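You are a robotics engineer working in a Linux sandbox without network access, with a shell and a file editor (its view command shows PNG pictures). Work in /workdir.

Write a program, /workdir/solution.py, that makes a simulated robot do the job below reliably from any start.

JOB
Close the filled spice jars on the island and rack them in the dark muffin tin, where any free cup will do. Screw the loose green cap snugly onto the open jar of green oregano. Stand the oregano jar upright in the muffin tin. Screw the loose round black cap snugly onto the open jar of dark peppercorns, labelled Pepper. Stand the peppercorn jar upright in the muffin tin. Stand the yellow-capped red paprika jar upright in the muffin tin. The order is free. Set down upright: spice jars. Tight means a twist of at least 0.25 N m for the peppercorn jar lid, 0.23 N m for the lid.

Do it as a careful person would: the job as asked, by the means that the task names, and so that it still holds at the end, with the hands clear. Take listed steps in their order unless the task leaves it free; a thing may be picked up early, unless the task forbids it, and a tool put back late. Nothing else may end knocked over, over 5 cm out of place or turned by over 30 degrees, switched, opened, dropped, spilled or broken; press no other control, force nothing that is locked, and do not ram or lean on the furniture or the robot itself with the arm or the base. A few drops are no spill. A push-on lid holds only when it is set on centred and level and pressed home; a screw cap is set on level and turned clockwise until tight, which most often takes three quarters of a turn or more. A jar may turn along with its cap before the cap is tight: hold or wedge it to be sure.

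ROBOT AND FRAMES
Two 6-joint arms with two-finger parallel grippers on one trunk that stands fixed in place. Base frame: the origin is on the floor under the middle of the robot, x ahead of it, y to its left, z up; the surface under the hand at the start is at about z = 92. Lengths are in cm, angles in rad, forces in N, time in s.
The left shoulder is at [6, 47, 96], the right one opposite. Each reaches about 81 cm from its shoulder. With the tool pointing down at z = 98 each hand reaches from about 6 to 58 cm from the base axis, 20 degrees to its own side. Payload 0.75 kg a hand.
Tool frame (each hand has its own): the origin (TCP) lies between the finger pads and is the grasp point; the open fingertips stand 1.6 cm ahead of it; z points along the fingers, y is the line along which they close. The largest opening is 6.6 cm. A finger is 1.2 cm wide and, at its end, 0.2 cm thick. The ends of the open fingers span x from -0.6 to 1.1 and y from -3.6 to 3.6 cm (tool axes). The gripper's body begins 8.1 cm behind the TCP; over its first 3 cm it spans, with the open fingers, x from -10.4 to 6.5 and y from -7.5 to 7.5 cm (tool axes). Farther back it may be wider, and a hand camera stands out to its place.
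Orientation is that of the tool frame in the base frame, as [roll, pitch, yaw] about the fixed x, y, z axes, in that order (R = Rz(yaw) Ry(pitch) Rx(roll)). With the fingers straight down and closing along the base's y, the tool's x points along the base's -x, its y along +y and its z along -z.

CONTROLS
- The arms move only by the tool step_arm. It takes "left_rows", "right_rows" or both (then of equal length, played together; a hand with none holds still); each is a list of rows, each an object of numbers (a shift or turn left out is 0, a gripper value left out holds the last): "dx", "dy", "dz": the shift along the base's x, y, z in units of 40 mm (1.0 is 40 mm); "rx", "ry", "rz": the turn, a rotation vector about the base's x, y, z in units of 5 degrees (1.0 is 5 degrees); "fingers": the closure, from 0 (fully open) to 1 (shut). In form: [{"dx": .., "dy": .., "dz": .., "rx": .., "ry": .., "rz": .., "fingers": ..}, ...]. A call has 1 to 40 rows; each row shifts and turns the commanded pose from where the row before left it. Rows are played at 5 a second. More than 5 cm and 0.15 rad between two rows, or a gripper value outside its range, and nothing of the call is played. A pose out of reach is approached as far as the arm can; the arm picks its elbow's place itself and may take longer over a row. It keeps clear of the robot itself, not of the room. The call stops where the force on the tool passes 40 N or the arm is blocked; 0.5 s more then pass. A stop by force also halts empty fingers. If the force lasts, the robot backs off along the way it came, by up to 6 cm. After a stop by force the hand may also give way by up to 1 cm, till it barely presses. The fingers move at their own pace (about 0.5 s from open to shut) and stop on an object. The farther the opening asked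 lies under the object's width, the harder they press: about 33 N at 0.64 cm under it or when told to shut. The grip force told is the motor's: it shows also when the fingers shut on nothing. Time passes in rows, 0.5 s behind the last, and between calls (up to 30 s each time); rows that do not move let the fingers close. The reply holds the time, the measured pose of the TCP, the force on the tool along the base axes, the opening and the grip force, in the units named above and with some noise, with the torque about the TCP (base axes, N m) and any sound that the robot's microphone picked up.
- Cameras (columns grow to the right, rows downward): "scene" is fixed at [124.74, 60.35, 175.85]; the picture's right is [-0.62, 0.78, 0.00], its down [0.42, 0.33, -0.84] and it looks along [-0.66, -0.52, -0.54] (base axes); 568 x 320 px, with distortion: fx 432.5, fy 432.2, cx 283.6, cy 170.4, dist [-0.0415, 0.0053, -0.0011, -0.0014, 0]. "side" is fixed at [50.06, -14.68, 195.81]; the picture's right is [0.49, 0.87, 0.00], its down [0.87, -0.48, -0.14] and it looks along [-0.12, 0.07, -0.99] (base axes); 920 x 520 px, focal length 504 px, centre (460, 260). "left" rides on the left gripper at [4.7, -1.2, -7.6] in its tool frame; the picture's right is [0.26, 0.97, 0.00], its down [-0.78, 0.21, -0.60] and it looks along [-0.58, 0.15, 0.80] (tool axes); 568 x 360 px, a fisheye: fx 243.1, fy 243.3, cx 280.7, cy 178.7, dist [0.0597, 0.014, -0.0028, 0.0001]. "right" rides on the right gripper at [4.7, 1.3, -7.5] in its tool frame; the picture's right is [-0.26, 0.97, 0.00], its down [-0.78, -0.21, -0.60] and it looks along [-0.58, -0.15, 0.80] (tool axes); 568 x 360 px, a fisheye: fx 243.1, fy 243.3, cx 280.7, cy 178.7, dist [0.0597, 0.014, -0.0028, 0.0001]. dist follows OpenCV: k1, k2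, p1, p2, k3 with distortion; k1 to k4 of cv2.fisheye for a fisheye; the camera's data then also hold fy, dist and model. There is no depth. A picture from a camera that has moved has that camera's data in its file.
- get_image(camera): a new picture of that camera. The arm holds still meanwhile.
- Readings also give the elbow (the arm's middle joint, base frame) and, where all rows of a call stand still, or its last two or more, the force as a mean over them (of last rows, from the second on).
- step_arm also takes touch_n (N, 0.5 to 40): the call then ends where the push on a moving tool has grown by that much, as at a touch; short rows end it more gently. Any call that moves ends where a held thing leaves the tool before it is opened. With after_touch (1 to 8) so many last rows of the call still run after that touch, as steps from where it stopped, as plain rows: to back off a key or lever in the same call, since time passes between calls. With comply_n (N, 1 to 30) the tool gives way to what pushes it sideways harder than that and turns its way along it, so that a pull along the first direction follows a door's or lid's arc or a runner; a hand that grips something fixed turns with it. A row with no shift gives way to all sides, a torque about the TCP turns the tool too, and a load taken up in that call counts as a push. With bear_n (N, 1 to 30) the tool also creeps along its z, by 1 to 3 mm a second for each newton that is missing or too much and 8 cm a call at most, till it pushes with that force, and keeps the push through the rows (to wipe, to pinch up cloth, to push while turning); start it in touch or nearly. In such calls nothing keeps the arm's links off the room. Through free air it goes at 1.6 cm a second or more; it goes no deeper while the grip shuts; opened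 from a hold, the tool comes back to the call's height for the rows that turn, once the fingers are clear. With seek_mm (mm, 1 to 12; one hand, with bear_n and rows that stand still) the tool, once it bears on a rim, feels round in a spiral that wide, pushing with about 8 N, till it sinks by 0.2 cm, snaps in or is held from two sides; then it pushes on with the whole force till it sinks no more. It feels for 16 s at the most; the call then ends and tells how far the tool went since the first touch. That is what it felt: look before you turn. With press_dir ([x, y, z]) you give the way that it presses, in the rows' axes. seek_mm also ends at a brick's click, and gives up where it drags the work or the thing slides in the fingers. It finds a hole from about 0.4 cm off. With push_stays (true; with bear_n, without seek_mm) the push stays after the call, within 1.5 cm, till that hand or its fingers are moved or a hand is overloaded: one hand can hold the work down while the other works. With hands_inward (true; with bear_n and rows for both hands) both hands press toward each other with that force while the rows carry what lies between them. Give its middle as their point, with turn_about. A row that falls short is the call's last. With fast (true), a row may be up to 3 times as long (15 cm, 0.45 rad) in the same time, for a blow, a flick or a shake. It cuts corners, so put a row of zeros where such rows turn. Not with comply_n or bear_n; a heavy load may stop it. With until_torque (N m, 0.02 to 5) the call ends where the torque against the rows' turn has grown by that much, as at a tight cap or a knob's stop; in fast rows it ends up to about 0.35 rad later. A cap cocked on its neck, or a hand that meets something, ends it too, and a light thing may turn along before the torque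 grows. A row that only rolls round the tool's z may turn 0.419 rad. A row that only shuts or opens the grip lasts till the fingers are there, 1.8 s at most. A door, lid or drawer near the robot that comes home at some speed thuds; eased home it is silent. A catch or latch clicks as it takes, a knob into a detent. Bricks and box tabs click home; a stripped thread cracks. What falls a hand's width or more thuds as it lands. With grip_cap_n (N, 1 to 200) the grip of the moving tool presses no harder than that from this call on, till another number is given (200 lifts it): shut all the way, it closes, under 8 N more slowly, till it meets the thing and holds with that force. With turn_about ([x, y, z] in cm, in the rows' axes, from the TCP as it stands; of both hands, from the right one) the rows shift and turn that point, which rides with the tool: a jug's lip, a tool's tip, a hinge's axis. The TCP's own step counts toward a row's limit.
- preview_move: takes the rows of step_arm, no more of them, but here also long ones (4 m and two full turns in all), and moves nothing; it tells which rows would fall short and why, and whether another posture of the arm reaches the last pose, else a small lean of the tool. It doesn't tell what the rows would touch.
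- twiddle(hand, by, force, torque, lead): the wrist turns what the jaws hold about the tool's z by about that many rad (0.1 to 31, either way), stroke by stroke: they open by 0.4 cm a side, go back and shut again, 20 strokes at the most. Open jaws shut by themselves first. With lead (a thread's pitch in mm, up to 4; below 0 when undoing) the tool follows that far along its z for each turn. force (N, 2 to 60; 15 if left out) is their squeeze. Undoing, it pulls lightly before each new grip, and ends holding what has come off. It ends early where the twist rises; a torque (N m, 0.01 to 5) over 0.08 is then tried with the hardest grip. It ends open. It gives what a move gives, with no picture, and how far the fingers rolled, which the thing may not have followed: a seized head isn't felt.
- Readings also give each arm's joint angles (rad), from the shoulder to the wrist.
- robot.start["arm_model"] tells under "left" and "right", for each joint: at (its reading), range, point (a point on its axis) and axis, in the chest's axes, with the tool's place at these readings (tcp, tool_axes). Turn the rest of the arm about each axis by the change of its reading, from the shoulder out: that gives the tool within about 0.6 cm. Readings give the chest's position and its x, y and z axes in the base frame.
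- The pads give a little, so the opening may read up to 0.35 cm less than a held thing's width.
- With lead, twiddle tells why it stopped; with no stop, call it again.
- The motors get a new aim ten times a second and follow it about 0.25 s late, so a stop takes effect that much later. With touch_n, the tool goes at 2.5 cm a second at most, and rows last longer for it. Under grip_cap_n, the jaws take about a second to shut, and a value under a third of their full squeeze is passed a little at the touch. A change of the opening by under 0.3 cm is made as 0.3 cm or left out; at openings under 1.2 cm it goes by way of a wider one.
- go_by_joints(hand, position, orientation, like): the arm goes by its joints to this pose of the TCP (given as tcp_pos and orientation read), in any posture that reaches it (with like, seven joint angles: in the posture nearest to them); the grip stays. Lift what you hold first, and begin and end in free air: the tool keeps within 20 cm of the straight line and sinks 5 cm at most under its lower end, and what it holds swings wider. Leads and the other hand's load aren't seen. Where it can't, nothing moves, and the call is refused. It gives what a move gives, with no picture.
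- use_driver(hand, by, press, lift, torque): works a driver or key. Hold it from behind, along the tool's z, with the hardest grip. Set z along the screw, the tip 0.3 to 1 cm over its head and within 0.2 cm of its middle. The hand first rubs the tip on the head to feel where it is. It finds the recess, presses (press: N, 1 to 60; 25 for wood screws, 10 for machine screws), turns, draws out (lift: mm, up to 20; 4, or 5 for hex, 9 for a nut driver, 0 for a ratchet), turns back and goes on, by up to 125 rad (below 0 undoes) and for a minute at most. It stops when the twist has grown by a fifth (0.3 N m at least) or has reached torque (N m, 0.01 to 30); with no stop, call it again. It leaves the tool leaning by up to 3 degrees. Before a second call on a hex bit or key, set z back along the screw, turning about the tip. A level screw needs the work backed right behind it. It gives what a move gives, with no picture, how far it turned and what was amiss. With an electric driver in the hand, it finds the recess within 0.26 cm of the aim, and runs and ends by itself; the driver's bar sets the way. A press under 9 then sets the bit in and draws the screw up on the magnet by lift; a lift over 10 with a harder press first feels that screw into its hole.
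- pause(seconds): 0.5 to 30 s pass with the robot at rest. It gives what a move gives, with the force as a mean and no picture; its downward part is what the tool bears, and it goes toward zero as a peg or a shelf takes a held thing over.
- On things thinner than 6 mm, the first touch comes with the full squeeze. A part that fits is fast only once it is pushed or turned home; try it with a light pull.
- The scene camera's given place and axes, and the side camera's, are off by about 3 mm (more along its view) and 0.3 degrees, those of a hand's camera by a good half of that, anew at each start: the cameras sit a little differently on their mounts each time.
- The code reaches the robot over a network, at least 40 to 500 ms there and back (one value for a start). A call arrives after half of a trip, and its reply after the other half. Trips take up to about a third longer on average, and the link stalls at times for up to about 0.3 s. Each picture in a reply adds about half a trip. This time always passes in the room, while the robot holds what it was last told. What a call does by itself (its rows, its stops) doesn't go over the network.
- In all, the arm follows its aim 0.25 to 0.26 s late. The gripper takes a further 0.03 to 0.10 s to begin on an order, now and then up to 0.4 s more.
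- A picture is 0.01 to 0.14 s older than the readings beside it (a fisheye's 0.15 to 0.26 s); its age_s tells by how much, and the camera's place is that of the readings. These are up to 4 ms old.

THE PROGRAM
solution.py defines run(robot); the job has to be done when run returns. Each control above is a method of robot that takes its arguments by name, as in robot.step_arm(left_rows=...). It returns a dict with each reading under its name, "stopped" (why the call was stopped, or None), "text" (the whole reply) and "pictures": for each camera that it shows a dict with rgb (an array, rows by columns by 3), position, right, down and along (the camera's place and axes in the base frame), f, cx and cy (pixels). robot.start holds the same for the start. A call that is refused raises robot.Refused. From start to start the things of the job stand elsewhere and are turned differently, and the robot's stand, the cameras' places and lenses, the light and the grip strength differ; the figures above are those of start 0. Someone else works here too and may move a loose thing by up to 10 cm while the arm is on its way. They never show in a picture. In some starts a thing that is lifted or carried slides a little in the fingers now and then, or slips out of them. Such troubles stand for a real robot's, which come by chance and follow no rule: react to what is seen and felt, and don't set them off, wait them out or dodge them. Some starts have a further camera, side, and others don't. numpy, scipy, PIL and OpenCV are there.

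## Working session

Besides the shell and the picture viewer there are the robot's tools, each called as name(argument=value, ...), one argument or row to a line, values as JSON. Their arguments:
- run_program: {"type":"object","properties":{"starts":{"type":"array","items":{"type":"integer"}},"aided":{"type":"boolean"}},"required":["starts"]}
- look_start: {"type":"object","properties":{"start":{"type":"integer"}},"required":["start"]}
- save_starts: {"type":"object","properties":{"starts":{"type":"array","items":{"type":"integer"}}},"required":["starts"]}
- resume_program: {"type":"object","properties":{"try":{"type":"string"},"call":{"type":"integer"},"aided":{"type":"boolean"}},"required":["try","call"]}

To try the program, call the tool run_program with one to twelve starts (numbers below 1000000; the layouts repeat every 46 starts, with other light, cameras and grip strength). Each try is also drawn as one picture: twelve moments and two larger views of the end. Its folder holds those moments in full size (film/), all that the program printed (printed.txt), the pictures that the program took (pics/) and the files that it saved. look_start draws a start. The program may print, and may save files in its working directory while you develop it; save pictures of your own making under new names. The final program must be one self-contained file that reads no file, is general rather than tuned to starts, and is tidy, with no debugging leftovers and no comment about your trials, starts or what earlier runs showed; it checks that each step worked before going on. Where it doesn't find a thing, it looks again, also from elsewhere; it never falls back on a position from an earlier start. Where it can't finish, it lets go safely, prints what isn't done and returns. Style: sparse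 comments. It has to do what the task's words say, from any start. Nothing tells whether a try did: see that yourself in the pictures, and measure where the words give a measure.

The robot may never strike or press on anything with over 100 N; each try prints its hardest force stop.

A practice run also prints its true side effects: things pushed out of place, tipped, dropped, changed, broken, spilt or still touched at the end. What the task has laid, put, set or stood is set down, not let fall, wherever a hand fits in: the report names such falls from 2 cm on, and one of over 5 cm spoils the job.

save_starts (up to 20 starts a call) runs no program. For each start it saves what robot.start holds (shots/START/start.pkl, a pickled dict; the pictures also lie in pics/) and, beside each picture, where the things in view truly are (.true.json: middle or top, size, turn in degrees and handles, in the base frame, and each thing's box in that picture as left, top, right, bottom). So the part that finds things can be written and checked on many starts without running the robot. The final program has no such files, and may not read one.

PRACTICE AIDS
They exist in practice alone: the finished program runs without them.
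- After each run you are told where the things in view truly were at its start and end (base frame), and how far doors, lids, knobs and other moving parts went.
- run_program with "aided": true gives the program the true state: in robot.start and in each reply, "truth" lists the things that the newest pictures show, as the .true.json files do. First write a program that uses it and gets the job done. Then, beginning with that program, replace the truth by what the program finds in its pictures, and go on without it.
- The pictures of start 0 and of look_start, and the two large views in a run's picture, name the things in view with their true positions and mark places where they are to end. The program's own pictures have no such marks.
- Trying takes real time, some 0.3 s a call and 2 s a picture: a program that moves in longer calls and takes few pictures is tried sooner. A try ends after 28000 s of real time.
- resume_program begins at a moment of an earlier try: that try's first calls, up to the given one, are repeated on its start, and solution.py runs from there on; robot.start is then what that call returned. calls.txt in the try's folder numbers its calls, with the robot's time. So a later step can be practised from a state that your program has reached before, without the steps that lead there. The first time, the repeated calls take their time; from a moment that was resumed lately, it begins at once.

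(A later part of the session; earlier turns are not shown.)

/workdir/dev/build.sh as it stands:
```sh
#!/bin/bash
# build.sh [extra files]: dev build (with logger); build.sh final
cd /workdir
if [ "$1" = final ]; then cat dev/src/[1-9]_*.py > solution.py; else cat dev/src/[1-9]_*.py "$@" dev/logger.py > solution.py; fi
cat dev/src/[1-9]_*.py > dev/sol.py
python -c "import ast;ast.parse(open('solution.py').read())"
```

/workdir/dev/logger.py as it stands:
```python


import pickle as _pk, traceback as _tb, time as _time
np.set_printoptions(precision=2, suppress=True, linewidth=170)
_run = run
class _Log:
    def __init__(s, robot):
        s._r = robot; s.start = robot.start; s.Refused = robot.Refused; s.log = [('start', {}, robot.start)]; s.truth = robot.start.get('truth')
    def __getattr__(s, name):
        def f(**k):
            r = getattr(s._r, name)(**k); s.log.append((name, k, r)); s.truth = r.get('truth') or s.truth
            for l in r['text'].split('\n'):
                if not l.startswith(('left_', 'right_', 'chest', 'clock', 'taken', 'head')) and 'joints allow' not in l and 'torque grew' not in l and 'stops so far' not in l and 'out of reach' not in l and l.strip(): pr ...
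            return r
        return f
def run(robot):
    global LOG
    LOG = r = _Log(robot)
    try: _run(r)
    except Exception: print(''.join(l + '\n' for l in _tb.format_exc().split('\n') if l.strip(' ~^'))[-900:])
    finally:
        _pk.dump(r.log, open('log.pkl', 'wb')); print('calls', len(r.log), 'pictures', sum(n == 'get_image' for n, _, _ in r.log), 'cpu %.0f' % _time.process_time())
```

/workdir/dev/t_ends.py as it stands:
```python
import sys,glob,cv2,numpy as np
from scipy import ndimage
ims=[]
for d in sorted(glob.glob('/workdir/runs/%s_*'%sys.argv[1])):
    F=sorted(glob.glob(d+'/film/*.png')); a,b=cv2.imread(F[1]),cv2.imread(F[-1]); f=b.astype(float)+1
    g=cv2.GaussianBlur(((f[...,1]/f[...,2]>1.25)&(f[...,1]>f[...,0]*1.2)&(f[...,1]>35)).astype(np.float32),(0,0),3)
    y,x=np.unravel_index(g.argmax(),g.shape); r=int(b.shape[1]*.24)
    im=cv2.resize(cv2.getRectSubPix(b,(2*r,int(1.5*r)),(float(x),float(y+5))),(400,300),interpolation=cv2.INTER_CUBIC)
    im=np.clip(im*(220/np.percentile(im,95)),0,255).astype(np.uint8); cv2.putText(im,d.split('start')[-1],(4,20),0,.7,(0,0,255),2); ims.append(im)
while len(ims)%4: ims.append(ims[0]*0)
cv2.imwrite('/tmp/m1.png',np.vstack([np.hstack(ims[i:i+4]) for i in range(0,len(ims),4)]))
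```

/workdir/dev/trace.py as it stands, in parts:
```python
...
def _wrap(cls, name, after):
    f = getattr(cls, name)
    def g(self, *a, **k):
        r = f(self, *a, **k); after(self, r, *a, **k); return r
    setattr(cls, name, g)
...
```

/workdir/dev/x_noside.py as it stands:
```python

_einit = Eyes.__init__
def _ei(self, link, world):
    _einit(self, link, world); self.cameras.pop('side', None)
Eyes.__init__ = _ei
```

```bash
cd /workdir && rm -rf dev/src_v11 && cp -r dev/src dev/src_v11 && cat > dev/x_lc.py <<'EOF'

_wrap(Eyes, 'look_closer', lambda s, r, p: print('closer(%d,%d)' % tuple(p[:2]), end=' '))
EOF
dev/build.sh dev/trace.py dev/x_noside.py dev/x_lc.py
```

```text
(no output)
```

run_program(
  starts=[269,285,288,315],
)

```text
start 269: the program ran to its end; ended at 739 s after 579 calls; force stops 0; side effects: none; picture: runs/044_start269/film.png
truly, at the start (base frame, cm): spice jar middle [48.6, -19.6, 97.0], turned -117.0 degrees; muffin tin middle [68.3, -15.6, 93.6], turned 86.0 degrees; peppercorn jar middle [50.7, -43.6, 98.1], turned -125.0 degrees; spice jar middle [44.9, -56.9, 97.0], turned -52.0 degrees; peppercorn jar lid middle [35.0, -32.3, 93.1], turned -90.0 degrees; lid middle [44.9, -56.9, 101.4], turned -52.0 degrees; lid middle [35.0, -18.3, 92.9], turned -90.0 degrees; middle island drawer middle [46.4, -53.0, 77.6], slid to 0.0 (shut 0.0, open 37.0)
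truly, at the end (base frame, cm): spice jar middle [60.3, -11.1, 97.4], turned 151.0 degrees; muffin tin middle [68.3, -15.6, 93.6], turned 86.0 degrees; peppercorn jar middle [59.1, -27.0, 98.5], turned -173.0 degrees; spice jar middle [60.8, -3.1, 97.4], turned -7.0 degrees; grill dial middle [60.7, -71.3, 97.3], turned to 0.0 degrees (shut 0.0, open 230.0); middle island drawer middle [46.4, -53.0, 77.6], slid to 0.0 (shut 0.0, open 37.0); peppercorn jar lid middle [59.1, -27.0, 104.0], turned 78.0 degrees
truly, parts that move: middle island drawer slides from 0 (shut) to 370 (open) mm: 0 at the start, 0 to 0 on the way, 0 at the end; grill dial turns from 0 (shut) to 230 (open) degrees: 0 at the start, 0 to 0 on the way, 0 at the end; left island drawer slides from 0 (shut) to 370 (open) mm: 0 at the start, 0 to 0 on the way, 0 at the end
closer(50,-43) #67 papR36=11 ~2.2 #89 papR36=11 #175 Crpep S #204 pepR60>30,-24 #244 Trpep #288 pepR60=2 ~1.7 #361 oreR60>46,-20 ~3.0 #390 Crore S #419 oreR60>42,-20 #454 Trore #512 oreR36=8 All three jars are closed and racked.
calls 580 pictures 182 cpu 62

start 285: the program ran to its end; ended at 814 s after 469 calls; force stops 0; side effects: none; picture: runs/044_start285/film.png
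truly, at the start (base frame, cm): spice jar middle [42.4, 11.1, 97.0], turned -142.0 degrees; muffin tin middle [62.0, -5.3, 93.6], turned -90.0 degrees; peppercorn jar middle [44.1, -6.1, 98.1], turned -168.0 degrees; spice jar middle [36.1, -26.3, 97.0], turned 50.0 degrees; lid middle [36.1, -26.3, 101.4], turned 50.0 degrees; peppercorn jar lid middle [35.0, -13.3, 93.1], turned -90.0 degrees; lid middle [35.0, 0.7, 92.9], turned -90.0 degrees; left island drawer middle [46.4, 21.0, 77.6], slid to 0.0 (shut 0.0, open 37.0)
truly, at the end (base frame, cm): spice jar middle [53.5, 7.3, 97.4], turned 115.0 degrees; muffin tin middle [61.8, -4.9, 93.6], turned -90.0 degrees; peppercorn jar middle [53.5, -0.9, 98.6], turned 111.0 degrees; spice jar middle [53.5, -16.8, 97.4], turned 47.0 degrees; grill dial middle [60.7, -51.3, 97.3], turned to 0.0 degrees (shut 0.0, open 230.0)
truly, parts that move: left island drawer slides from 0 (shut) to 370 (open) mm: 0 at the start, 0 to 0 on the way, 0 at the end; grill dial turns from 0 (shut) to 230 (open) degrees: 0 at the start, 0 to 0 on the way, 0 at the end; middle island drawer slides from 0 (shut) to 370 (open) mm: 0 at the start, 0 to 0 on the way, 0 at the end
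#50 papR60=2 #112 oreL60>40,14 #145 Clore S #174 Tlore #225 oreL26=11 #283 pepR60>42,-16 ~1.5 #321 Crpep S #356 Trpep #401 pepR48=8 All three jars are closed and racked.
calls 470 pictures 148 cpu 47

start 288: the program ran to its end; ended at 724 s after 519 calls; force stops 0; side effects: none; picture: runs/044_start288/film.png
truly, at the start (base frame, cm): spice jar middle [36.0, 17.3, 97.0], turned -178.0 degrees; muffin tin middle [62.0, 5.3, 93.6], turned -90.0 degrees; peppercorn jar middle [44.9, 3.9, 98.1], turned 93.0 degrees; spice jar middle [48.6, -25.0, 97.0], turned -64.0 degrees; lid middle [35.0, 11.3, 92.9], turned -90.0 degrees; peppercorn jar lid middle [35.0, -2.7, 93.1], turned -90.0 degrees; lid middle [48.6, -25.0, 101.4], turned -64.0 degrees; grill dial middle [60.7, -41.3, 97.3], turned to 0.0 degrees (shut 0.0, open 230.0)
truly, at the end (base frame, cm): spice jar middle [53.7, 17.0, 97.4], turned 107.0 degrees; muffin tin middle [62.1, 5.2, 93.6], turned -89.0 degrees; peppercorn jar middle [53.9, 1.0, 98.5], turned 34.0 degrees; spice jar middle [54.1, -7.1, 97.4], turned -50.0 degrees; grill dial middle [60.7, -41.3, 97.3], turned to 0.0 degrees (shut 0.0, open 230.0)
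truly, parts that move: grill dial turns from 0 (shut) to 230 (open) degrees: 0 at the start, 0 to 0 on the way, 0 at the end; middle island drawer slides from 0 (shut) to 370 (open) mm: 0 at the start, 0 to 0 on the way, 0 at the end; left island drawer slides from 0 (shut) to 370 (open) mm: 0 at the start, 0 to 0 on the way, 0 at the end
closer(44,4) closer(67,58) closer(47,-25) #71 papR26=2 #131 greR54>34,8 #159 Clore s S #198 Tlore #242 oreL60=11 #301 pepR36>36,-10 #349 Crpep S #380 Trpep #423 pepL48=5 !#487 Setback: the peppercorn jar cannot be made out in its cup.
closer(53,2) All three jars are closed and racked.
calls 520 pictures 159 cpu 51

start 315: the program ran to its end; ended at 710 s after 509 calls; force stops 0; side effects: none; picture: runs/044_start315/film.png
truly, at the start (base frame, cm): spice jar middle [48.6, -19.6, 97.0], turned -117.0 degrees; muffin tin middle [68.3, -15.6, 93.6], turned 86.0 degrees; peppercorn jar middle [50.7, -43.6, 98.1], turned -125.0 degrees; spice jar middle [44.9, -56.9, 97.0], turned -52.0 degrees; peppercorn jar lid middle [35.0, -32.3, 93.1], turned -90.0 degrees; lid middle [44.9, -56.9, 101.4], turned -52.0 degrees; lid middle [35.0, -18.3, 92.9], turned -90.0 degrees
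truly, at the end (base frame, cm): spice jar middle [60.1, -11.1, 97.4], turned 138.0 degrees; muffin tin middle [68.3, -15.6, 93.6], turned 86.0 degrees; peppercorn jar middle [60.7, -3.1, 98.5], turned -154.0 degrees; spice jar middle [59.2, -27.0, 97.4], turned -22.0 degrees; grill dial middle [60.7, -71.3, 97.3], turned to 0.0 degrees (shut 0.0, open 230.0); middle island drawer middle [46.3, -53.0, 77.6], slid to 0.0 (shut 0.0, open 37.0)
truly, parts that move: grill dial turns from 0 (shut) to 230 (open) degrees: 0 at the start, 0 to 0 on the way, 0 at the end; middle island drawer slides from 0 (shut) to 370 (open) mm: 0 at the start, 0 to 0 on the way, 0 at the end; left island drawer slides from 0 (shut) to 370 (open) mm: 0 at the start, 0 to 0 on the way, 0 at the end
closer(50,-43) #57 papR75=2 ~0.9 #118 Crpep S #146 pepR60>30,-24 #184 Trpep #222 pepR36=11 #289 oreR60>48,-22 #316 Crore S #344 oreR60>42,-20 #374 Trore #426 oreR36=8 ~1.9 ~0.8 #451 oreR36=8 All three jars are closed and racked.
calls 510 pictures 161 cpu 51
```

```bash
cd /workdir && diff -r dev/src dev/src_v11 && dev/build.sh final && cp solution.py dev/final_v11.py && wc -l solution.py && grep -c "pickle\|truth\|LOG\.\|open(" solution.py; tail -8 solution.py
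```

```text
2143 solution.py
0

def run(robot):
    job = Job(robot)
    try:
        job.work()
    finally:
        job.let_go()
        print("Not done: " + "; ".join(job.undone()) + "." if job.undone() else "All three jars are closed and racked.")
```

run_program(
  starts=[407,411,415,419,423,427,431,435,439,443],
)

```text
start 407: the program ran to its end; ended at 833 s after 518 calls; force stops 0; side effects: none; picture: runs/045_start407/film.png
truly, at the start (base frame, cm): spice jar middle [48.6, -19.6, 97.0], turned -117.0 degrees; muffin tin middle [68.3, -15.6, 93.6], turned 86.0 degrees; peppercorn jar middle [50.7, -43.6, 98.1], turned -125.0 degrees; spice jar middle [44.9, -56.9, 97.0], turned -52.0 degrees; peppercorn jar lid middle [35.0, -32.3, 93.1], turned -90.0 degrees; lid middle [35.0, -18.3, 92.9], turned -90.0 degrees; lid middle [44.9, -56.9, 101.4], turned -52.0 degrees
truly, at the end (base frame, cm): spice jar middle [60.2, -11.1, 97.4], turned 140.0 degrees; muffin tin middle [68.4, -15.5, 93.6], turned 87.0 degrees; peppercorn jar middle [59.4, -27.0, 98.6], turned 154.0 degrees; spice jar middle [60.9, -3.0, 97.4], turned 1.0 degrees; grill dial middle [60.7, -71.3, 97.3], turned to 0.0 degrees (shut 0.0, open 230.0); middle island drawer middle [46.3, -53.0, 77.6], slid to 0.0 (shut 0.0, open 37.0)
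truly, parts that move: grill dial turns from 0 (shut) to 230 (open) degrees: 0 at the start, 0 to 0 on the way, 0 at the end; middle island drawer slides from 0 (shut) to 370 (open) mm: 0 at the start, 0 to 0 on the way, 0 at the end; left island drawer slides from 0 (shut) to 370 (open) mm: 0 at the start, 0 to 0 on the way, 0 at the end
Setback: the paprika jar cannot be made out in its cup.
All three jars are closed and racked.

start 411: the program ran to its end; ended at 914 s after 565 calls; force stops 0; side effects: none; picture: runs/045_start411/film.png
truly, at the start (base frame, cm): spice jar middle [44.0, 11.1, 97.0], turned 69.0 degrees; muffin tin middle [70.5, 10.3, 93.6], turned -87.0 degrees; peppercorn jar middle [48.5, -6.6, 98.1], turned 56.0 degrees; spice jar middle [44.1, -19.7, 97.0], turned 172.0 degrees; lid middle [44.1, -19.7, 101.4], turned 172.0 degrees; lid middle [40.0, 17.0, 92.9], turned -90.0 degrees; peppercorn jar lid middle [40.0, 3.0, 93.1], turned -90.0 degrees; left island drawer middle [51.4, 16.0, 77.6], slid to 0.0 (shut 0.0, open 37.0)
truly, at the end (base frame, cm): spice jar middle [61.6, 21.9, 97.4], turned -9.0 degrees; muffin tin middle [70.4, 10.2, 93.6], turned -88.0 degrees; peppercorn jar middle [62.6, -2.1, 98.5], turned -58.0 degrees; spice jar middle [61.8, 13.9, 97.4], turned -141.0 degrees; grill dial middle [65.7, -56.3, 97.3], turned to 0.0 degrees (shut 0.0, open 230.0)
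truly, parts that move: left island drawer slides from 0 (shut) to 370 (open) mm: 0 at the start, 0 to 0 on the way, 0 at the end; grill dial turns from 0 (shut) to 230 (open) degrees: 0 at the start, 0 to 0 on the way, 0 at the end; middle island drawer slides from 0 (shut) to 370 (open) mm: 0 at the start, 0 to 0 on the way, 0 at the end
All three jars are closed and racked.

start 415: the program ran to its end; ended at 830 s after 553 calls; force stops 0; side effects: none; picture: runs/045_start415/film.png
truly, at the start (base frame, cm): spice jar middle [43.1, 15.5, 97.0], turned -89.0 degrees; muffin tin middle [65.5, 15.9, 93.6], turned 85.0 degrees; peppercorn jar middle [38.0, -0.7, 98.1], turned -164.0 degrees; spice jar middle [47.4, -13.0, 97.0], turned 46.0 degrees; lid middle [35.0, 21.6, 92.9], turned -90.0 degrees; peppercorn jar lid middle [35.0, 7.6, 93.1], turned -90.0 degrees; grill dial middle [60.7, -51.3, 97.3], turned to 0.0 degrees (shut 0.0, open 230.0); lid middle [47.4, -13.0, 101.4], turned 46.0 degrees; left island drawer middle [46.4, 21.0, 77.6], slid to 0.0 (shut 0.0, open 37.0); middle island drawer middle [46.4, -33.0, 77.6], slid to 0.0 (shut 0.0, open 37.0)
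truly, at the end (base frame, cm): spice jar middle [56.7, 12.4, 97.4], turned -171.0 degrees; muffin tin middle [65.3, 15.7, 93.6], turned 85.0 degrees; peppercorn jar middle [58.2, 28.4, 98.5], turned 142.0 degrees; spice jar middle [55.8, 4.4, 97.4], turned 56.0 degrees; grill dial middle [60.7, -51.3, 97.3], turned to 0.0 degrees (shut 0.0, open 230.0); peppercorn jar lid middle [58.2, 28.4, 104.0], turned 26.0 degrees
truly, parts that move: grill dial turns from 0 (shut) to 230 (open) degrees: 0 at the start, 0 to 0 on the way, 0 at the end; left island drawer slides from 0 (shut) to 370 (open) mm: 0 at the start, 0 to 0 on the way, 0 at the end; middle island drawer slides from 0 (shut) to 370 (open) mm: 0 at the start, 0 to 0 on the way, 0 at the end
All three jars are closed and racked.

start 419: the program ran to its end; ended at 663 s after 460 calls; force stops 0; side effects: none; picture: runs/045_start419/film.png
truly, at the start (base frame, cm): spice jar middle [39.8, 26.2, 97.0], turned -41.0 degrees; muffin tin middle [64.1, 10.9, 93.6], turned 100.0 degrees; peppercorn jar middle [40.0, -2.5, 98.1], turned 134.0 degrees; spice jar middle [30.9, -4.1, 97.0], turned -95.0 degrees; lid middle [35.0, 18.7, 92.9], turned -90.0 degrees; peppercorn jar lid middle [35.0, 4.7, 93.1], turned -90.0 degrees; lid middle [30.9, -4.1, 101.4], turned -95.0 degrees; grill dial middle [60.7, -51.3, 97.3], turned to 0.0 degrees (shut 0.0, open 230.0); left island drawer middle [46.4, 21.0, 77.6], slid to 0.0 (shut 0.0, open 37.0); middle island drawer middle [46.4, -33.0, 77.6], slid to 0.0 (shut 0.0, open 37.0)
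truly, at the end (base frame, cm): spice jar middle [53.9, 21.2, 97.4], turned -125.0 degrees; muffin tin middle [64.1, 10.9, 93.6], turned 100.0 degrees; peppercorn jar middle [57.9, -2.3, 98.6], turned 16.0 degrees; spice jar middle [55.1, 13.5, 97.4], turned -66.0 degrees; grill dial middle [60.7, -51.3, 97.3], turned to 0.0 degrees (shut 0.0, open 230.0)
truly, parts that move: grill dial turns from 0 (shut) to 230 (open) degrees: 0 at the start, 0 to 0 on the way, 0 at the end; left island drawer slides from 0 (shut) to 370 (open) mm: 0 at the start, 0 to 0 on the way, 0 at the end; middle island drawer slides from 0 (shut) to 370 (open) mm: 0 at the start, 0 to 0 on the way, 0 at the end
All three jars are closed and racked.

start 423: the program ran to its end; ended at 753 s after 468 calls; force stops 0; side effects: none; picture: runs/045_start423/film.png
truly, at the start (base frame, cm): spice jar middle [42.4, 11.1, 97.0], turned -142.0 degrees; muffin tin middle [62.0, -5.3, 93.6], turned -90.0 degrees; peppercorn jar middle [44.1, -6.1, 98.1], turned -168.0 degrees; spice jar middle [36.1, -26.3, 97.0], turned 50.0 degrees; lid middle [36.1, -26.3, 101.4], turned 50.0 degrees; peppercorn jar lid middle [35.0, -13.3, 93.1], turned -90.0 degrees; lid middle [35.0, 0.7, 92.9], turned -90.0 degrees; middle island drawer middle [46.4, -33.0, 77.6], slid to 0.0 (shut 0.0, open 37.0); left island drawer middle [46.4, 21.0, 77.6], slid to 0.0 (shut 0.0, open 37.0)
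truly, at the end (base frame, cm): spice jar middle [53.7, 6.8, 97.4], turned 151.0 degrees; muffin tin middle [62.0, -5.3, 93.6], turned -90.0 degrees; peppercorn jar middle [53.7, -1.3, 98.5], turned 65.0 degrees; spice jar middle [53.8, -17.2, 97.4], turned 47.0 degrees
truly, parts that move: middle island drawer slides from 0 (shut) to 370 (open) mm: 0 at the start, 0 to 0 on the way, 0 at the end; left island drawer slides from 0 (shut) to 370 (open) mm: 0 at the start, 0 to 0 on the way, 0 at the end; grill dial turns from 0 (shut) to 230 (open) degrees: 0 at the start, 0 to 0 on the way, 0 at the end
All three jars are closed and racked.

start 427: the program ran to its end; ended at 801 s after 446 calls; force stops 0; side effects: none; picture: runs/045_start427/film.png
truly, at the start (base frame, cm): spice jar middle [29.6, 17.8, 97.0], turned 123.0 degrees; muffin tin middle [61.3, 12.8, 93.6], turned 85.0 degrees; peppercorn jar middle [32.7, 3.5, 98.1], turned 23.0 degrees; spice jar middle [32.0, -13.9, 97.0], turned 155.0 degrees; lid middle [28.8, 11.0, 92.9], turned -90.0 degrees; peppercorn jar lid middle [28.8, -3.0, 93.1], turned -90.0 degrees; lid middle [32.0, -13.9, 101.4], turned 155.0 degrees; grill dial middle [60.7, -51.3, 97.3], turned to 0.0 degrees (shut 0.0, open 230.0); left island drawer middle [46.4, 21.0, 77.6], slid to 0.0 (shut 0.0, open 37.0); middle island drawer middle [46.4, -33.0, 77.6], slid to 0.0 (shut 0.0, open 37.0)
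truly, at the end (base frame, cm): spice jar middle [52.0, 1.5, 97.4], turned 9.0 degrees; muffin tin middle [61.3, 12.8, 93.6], turned 85.0 degrees; peppercorn jar middle [52.7, 9.5, 98.5], turned -45.0 degrees; spice jar middle [54.1, 25.4, 97.4], turned -163.0 degrees; grill dial middle [60.7, -51.3, 97.3], turned to 0.0 degrees (shut 0.0, open 230.0); lid middle [54.1, 25.4, 101.8], turned -163.0 degrees
truly, parts that move: grill dial turns from 0 (shut) to 230 (open) degrees: 0 at the start, 0 to 0 on the way, 0 at the end; left island drawer slides from 0 (shut) to 370 (open) mm: 0 at the start, 0 to 0 on the way, 0 at the end; middle island drawer slides from 0 (shut) to 370 (open) mm: 0 at the start, 0 to 0 on the way, 0 at the end
All three jars are closed and racked.

start 431: the program ran to its end; ended at 815 s after 496 calls; force stops 0; side effects: none; picture: runs/045_start431/film.png
truly, at the start (base frame, cm): spice jar middle [48.3, 31.1, 97.0], turned 156.0 degrees; muffin tin middle [69.0, 16.2, 93.6], turned 90.0 degrees; peppercorn jar middle [38.3, 13.4, 98.1], turned 95.0 degrees; spice jar middle [46.7, -16.6, 97.0], turned -124.0 degrees; lid middle [39.8, 21.0, 92.9], turned -90.0 degrees; peppercorn jar lid middle [39.8, 7.0, 93.1], turned -90.0 degrees; grill dial middle [60.7, -41.3, 97.3], turned to 0.0 degrees (shut 0.0, open 230.0); lid middle [46.7, -16.6, 101.4], turned -124.0 degrees; left island drawer middle [46.4, 31.0, 77.6], slid to 0.0 (shut 0.0, open 37.0)
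truly, at the end (base frame, cm): spice jar middle [60.4, 28.3, 97.4], turned 57.0 degrees; muffin tin middle [68.8, 16.4, 93.6], turned 90.0 degrees; peppercorn jar middle [60.4, 20.3, 98.5], turned -4.0 degrees; spice jar middle [60.4, 12.4, 97.4], turned -101.0 degrees; grill dial middle [60.7, -41.3, 97.3], turned to 0.0 degrees (shut 0.0, open 230.0)
truly, parts that move: grill dial turns from 0 (shut) to 230 (open) degrees: 0 at the start, 0 to 0 on the way, 0 at the end; left island drawer slides from 0 (shut) to 370 (open) mm: 0 at the start, 0 to 0 on the way, 0 at the end; middle island drawer slides from 0 (shut) to 370 (open) mm: 0 at the start, 0 to 0 on the way, 0 at the end
All three jars are closed and racked.

start 435: the program ran to its end; ended at 807 s after 508 calls; force stops 0; side effects: none; picture: runs/045_start435/film.png
truly, at the start (base frame, cm): spice jar middle [41.1, 60.0, 97.0], turned -17.0 degrees; muffin tin middle [64.5, 42.0, 93.6], turned 176.0 degrees; peppercorn jar middle [39.4, 31.3, 98.1], turned -69.0 degrees; spice jar middle [34.7, 20.9, 97.0], turned -50.0 degrees; peppercorn jar lid middle [35.0, 40.3, 93.1], turned -90.0 degrees; lid middle [34.7, 20.9, 101.4], turned -50.0 degrees; lid middle [35.0, 54.3, 92.9], turned -90.0 degrees; right island drawer middle [46.4, -47.0, 77.6], slid to 0.0 (shut 0.0, open 37.0)
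truly, at the end (base frame, cm): spice jar middle [60.6, 42.3, 97.4], turned -140.0 degrees; muffin tin middle [64.6, 42.0, 93.6], turned 176.0 degrees; peppercorn jar middle [53.2, 51.1, 98.5], turned -107.0 degrees; spice jar middle [52.2, 34.6, 97.4], turned -43.0 degrees; peppercorn jar lid middle [53.2, 51.1, 104.0], turned 102.0 degrees; lid middle [52.2, 34.6, 101.8], turned -43.0 degrees; lid middle [60.6, 42.3, 101.8], turned 29.0 degrees; left island drawer middle [46.4, 61.0, 77.6], slid to 0.0 (shut 0.0, open 37.0); right island drawer middle [46.4, -47.0, 77.6], slid to 0.0 (shut 0.0, open 37.0)
truly, parts that move: right island drawer slides from 0 (shut) to 370 (open) mm: 0 at the start, 0 to 0 on the way, 0 at the end; left island drawer slides from 0 (shut) to 370 (open) mm: 0 at the start, 0 to 0 on the way, 0 at the end; grill dial turns from 0 (shut) to 230 (open) degrees: 0 at the start, 0 to 0 on the way, 0 at the end; middle island drawer slides from 0 (shut) to 370 (open) mm: 0 at the start, 0 to 0 on the way, 0 at the end
All three jars are closed and racked.

start 439: the program ran to its end; ended at 676 s after 506 calls; force stops 0; side effects: none; picture: runs/045_start439/film.png
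truly, at the start (base frame, cm): spice jar middle [36.6, -3.5, 97.0], turned 68.0 degrees; muffin tin middle [59.3, 3.9, 93.6], turned -103.0 degrees; peppercorn jar middle [27.6, -11.9, 98.1], turned -77.0 degrees; spice jar middle [38.8, -20.6, 97.0], turned -80.0 degrees; lid middle [38.8, -20.6, 101.4], turned -80.0 degrees; peppercorn jar lid middle [27.2, -3.0, 93.1], turned -90.0 degrees; lid middle [27.2, 11.0, 92.9], turned -90.0 degrees; middle island drawer middle [46.4, -33.0, 77.6], slid to 0.0 (shut 0.0, open 37.0)
truly, at the end (base frame, cm): spice jar middle [53.9, 17.5, 97.4], turned -14.0 degrees; muffin tin middle [59.3, 3.9, 93.6], turned -103.0 degrees; peppercorn jar middle [48.5, -6.0, 98.5], turned -178.0 degrees; spice jar middle [50.4, 1.9, 97.4], turned -60.0 degrees; grill dial middle [60.7, -51.3, 97.3], turned to 0.0 degrees (shut 0.0, open 230.0)
truly, parts that move: middle island drawer slides from 0 (shut) to 370 (open) mm: 0 at the start, 0 to 0 on the way, 0 at the end; grill dial turns from 0 (shut) to 230 (open) degrees: 0 at the start, 0 to 0 on the way, 0 at the end; left island drawer slides from 0 (shut) to 370 (open) mm: 0 at the start, 0 to 0 on the way, 0 at the end
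All three jars are closed and racked.

start 443: the program ran to its end; ended at 615 s after 431 calls; force stops 0; side effects: none; picture: runs/045_start443/film.png
truly, at the start (base frame, cm): spice jar middle [42.2, 28.6, 97.0], turned 39.0 degrees; muffin tin middle [64.6, 10.1, 93.6], turned 78.0 degrees; peppercorn jar middle [33.8, 10.5, 98.1], turned 22.0 degrees; spice jar middle [35.5, -16.3, 97.0], turned -112.0 degrees; lid middle [35.0, 17.3, 92.9], turned -90.0 degrees; peppercorn jar lid middle [35.0, 3.3, 93.1], turned -90.0 degrees; lid middle [35.5, -16.3, 101.4], turned -112.0 degrees; grill dial middle [60.7, -51.3, 97.3], turned to 0.0 degrees (shut 0.0, open 230.0); left island drawer middle [46.4, 21.0, 77.6], slid to 0.0 (shut 0.0, open 37.0); middle island drawer middle [46.4, -33.0, 77.6], slid to 0.0 (shut 0.0, open 37.0)
truly, at the end (base frame, cm): spice jar middle [54.0, 0.0, 97.4], turned -86.0 degrees; muffin tin middle [64.7, 10.1, 93.6], turned 78.0 degrees; peppercorn jar middle [58.9, 23.5, 98.5], turned -71.0 degrees; spice jar middle [55.9, 7.8, 97.4], turned -85.0 degrees; grill dial middle [60.7, -51.3, 97.3], turned to 0.0 degrees (shut 0.0, open 230.0)
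truly, parts that move: grill dial turns from 0 (shut) to 230 (open) degrees: 0 at the start, 0 to 0 on the way, 0 at the end; left island drawer slides from 0 (shut) to 370 (open) mm: 0 at the start, 0 to 0 on the way, 0 at the end; middle island drawer slides from 0 (shut) to 370 (open) mm: 0 at the start, 0 to 0 on the way, 0 at the end
All three jars are closed and racked.
```

```bash
cd /workdir && cmp solution.py dev/final_v11.py && echo same && rm -f /tmp/m1.png; timeout 60 python dev/t_ends.py 045; ls -la /tmp/m1.png
```

```text
same
-rw-r--r-- 1 agent agent 1351159 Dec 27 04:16 /tmp/m1.png
```

View /tmp/m1.png

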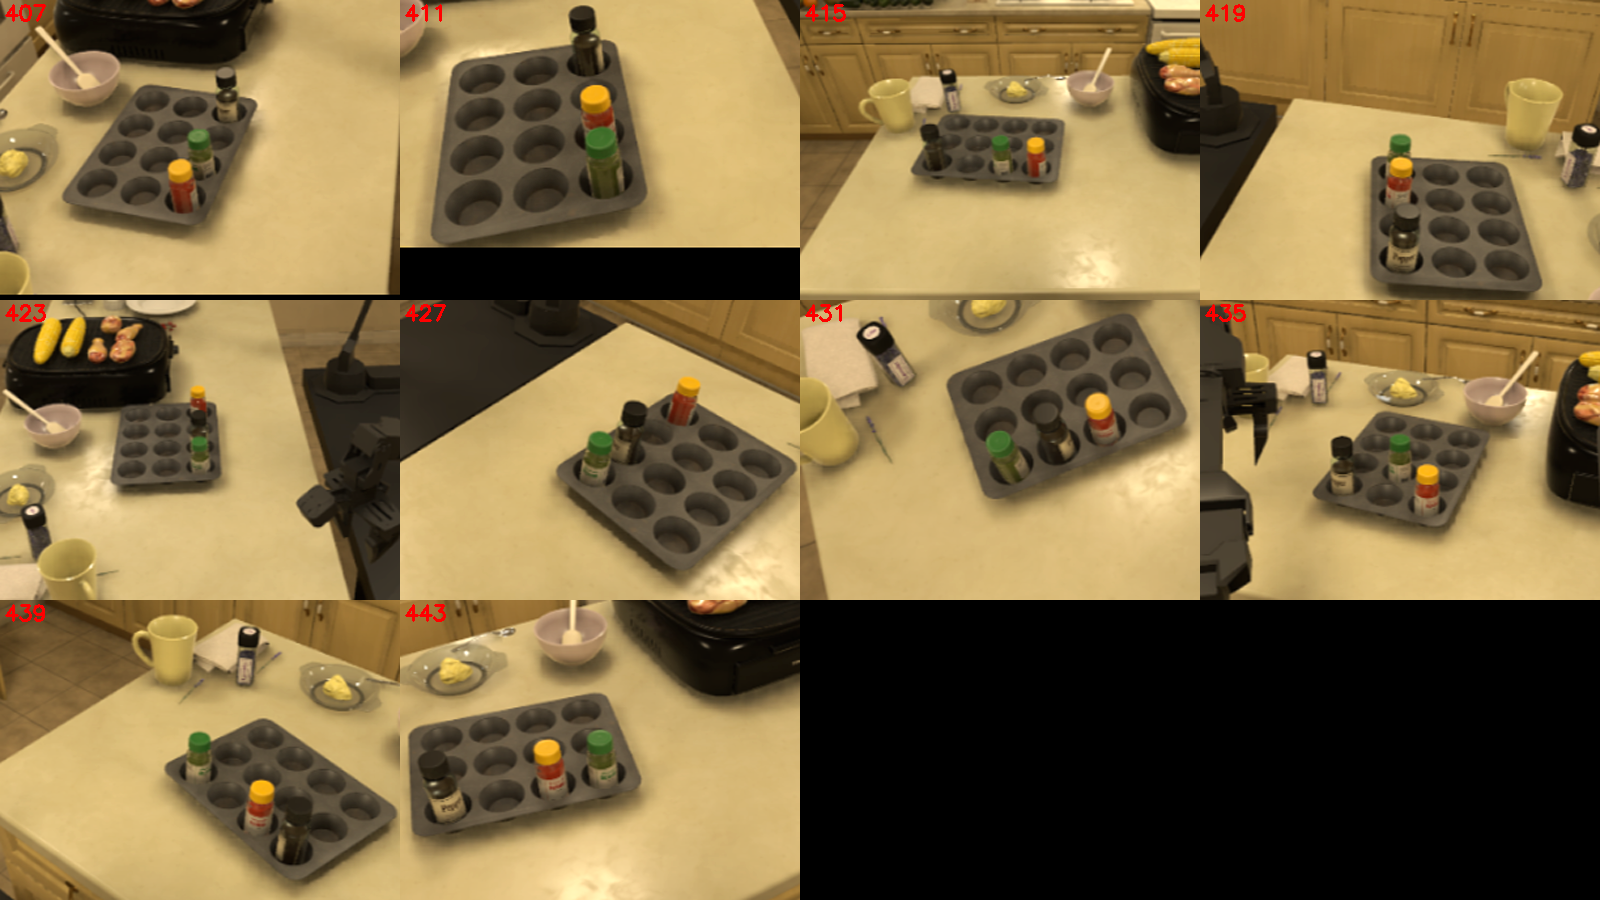

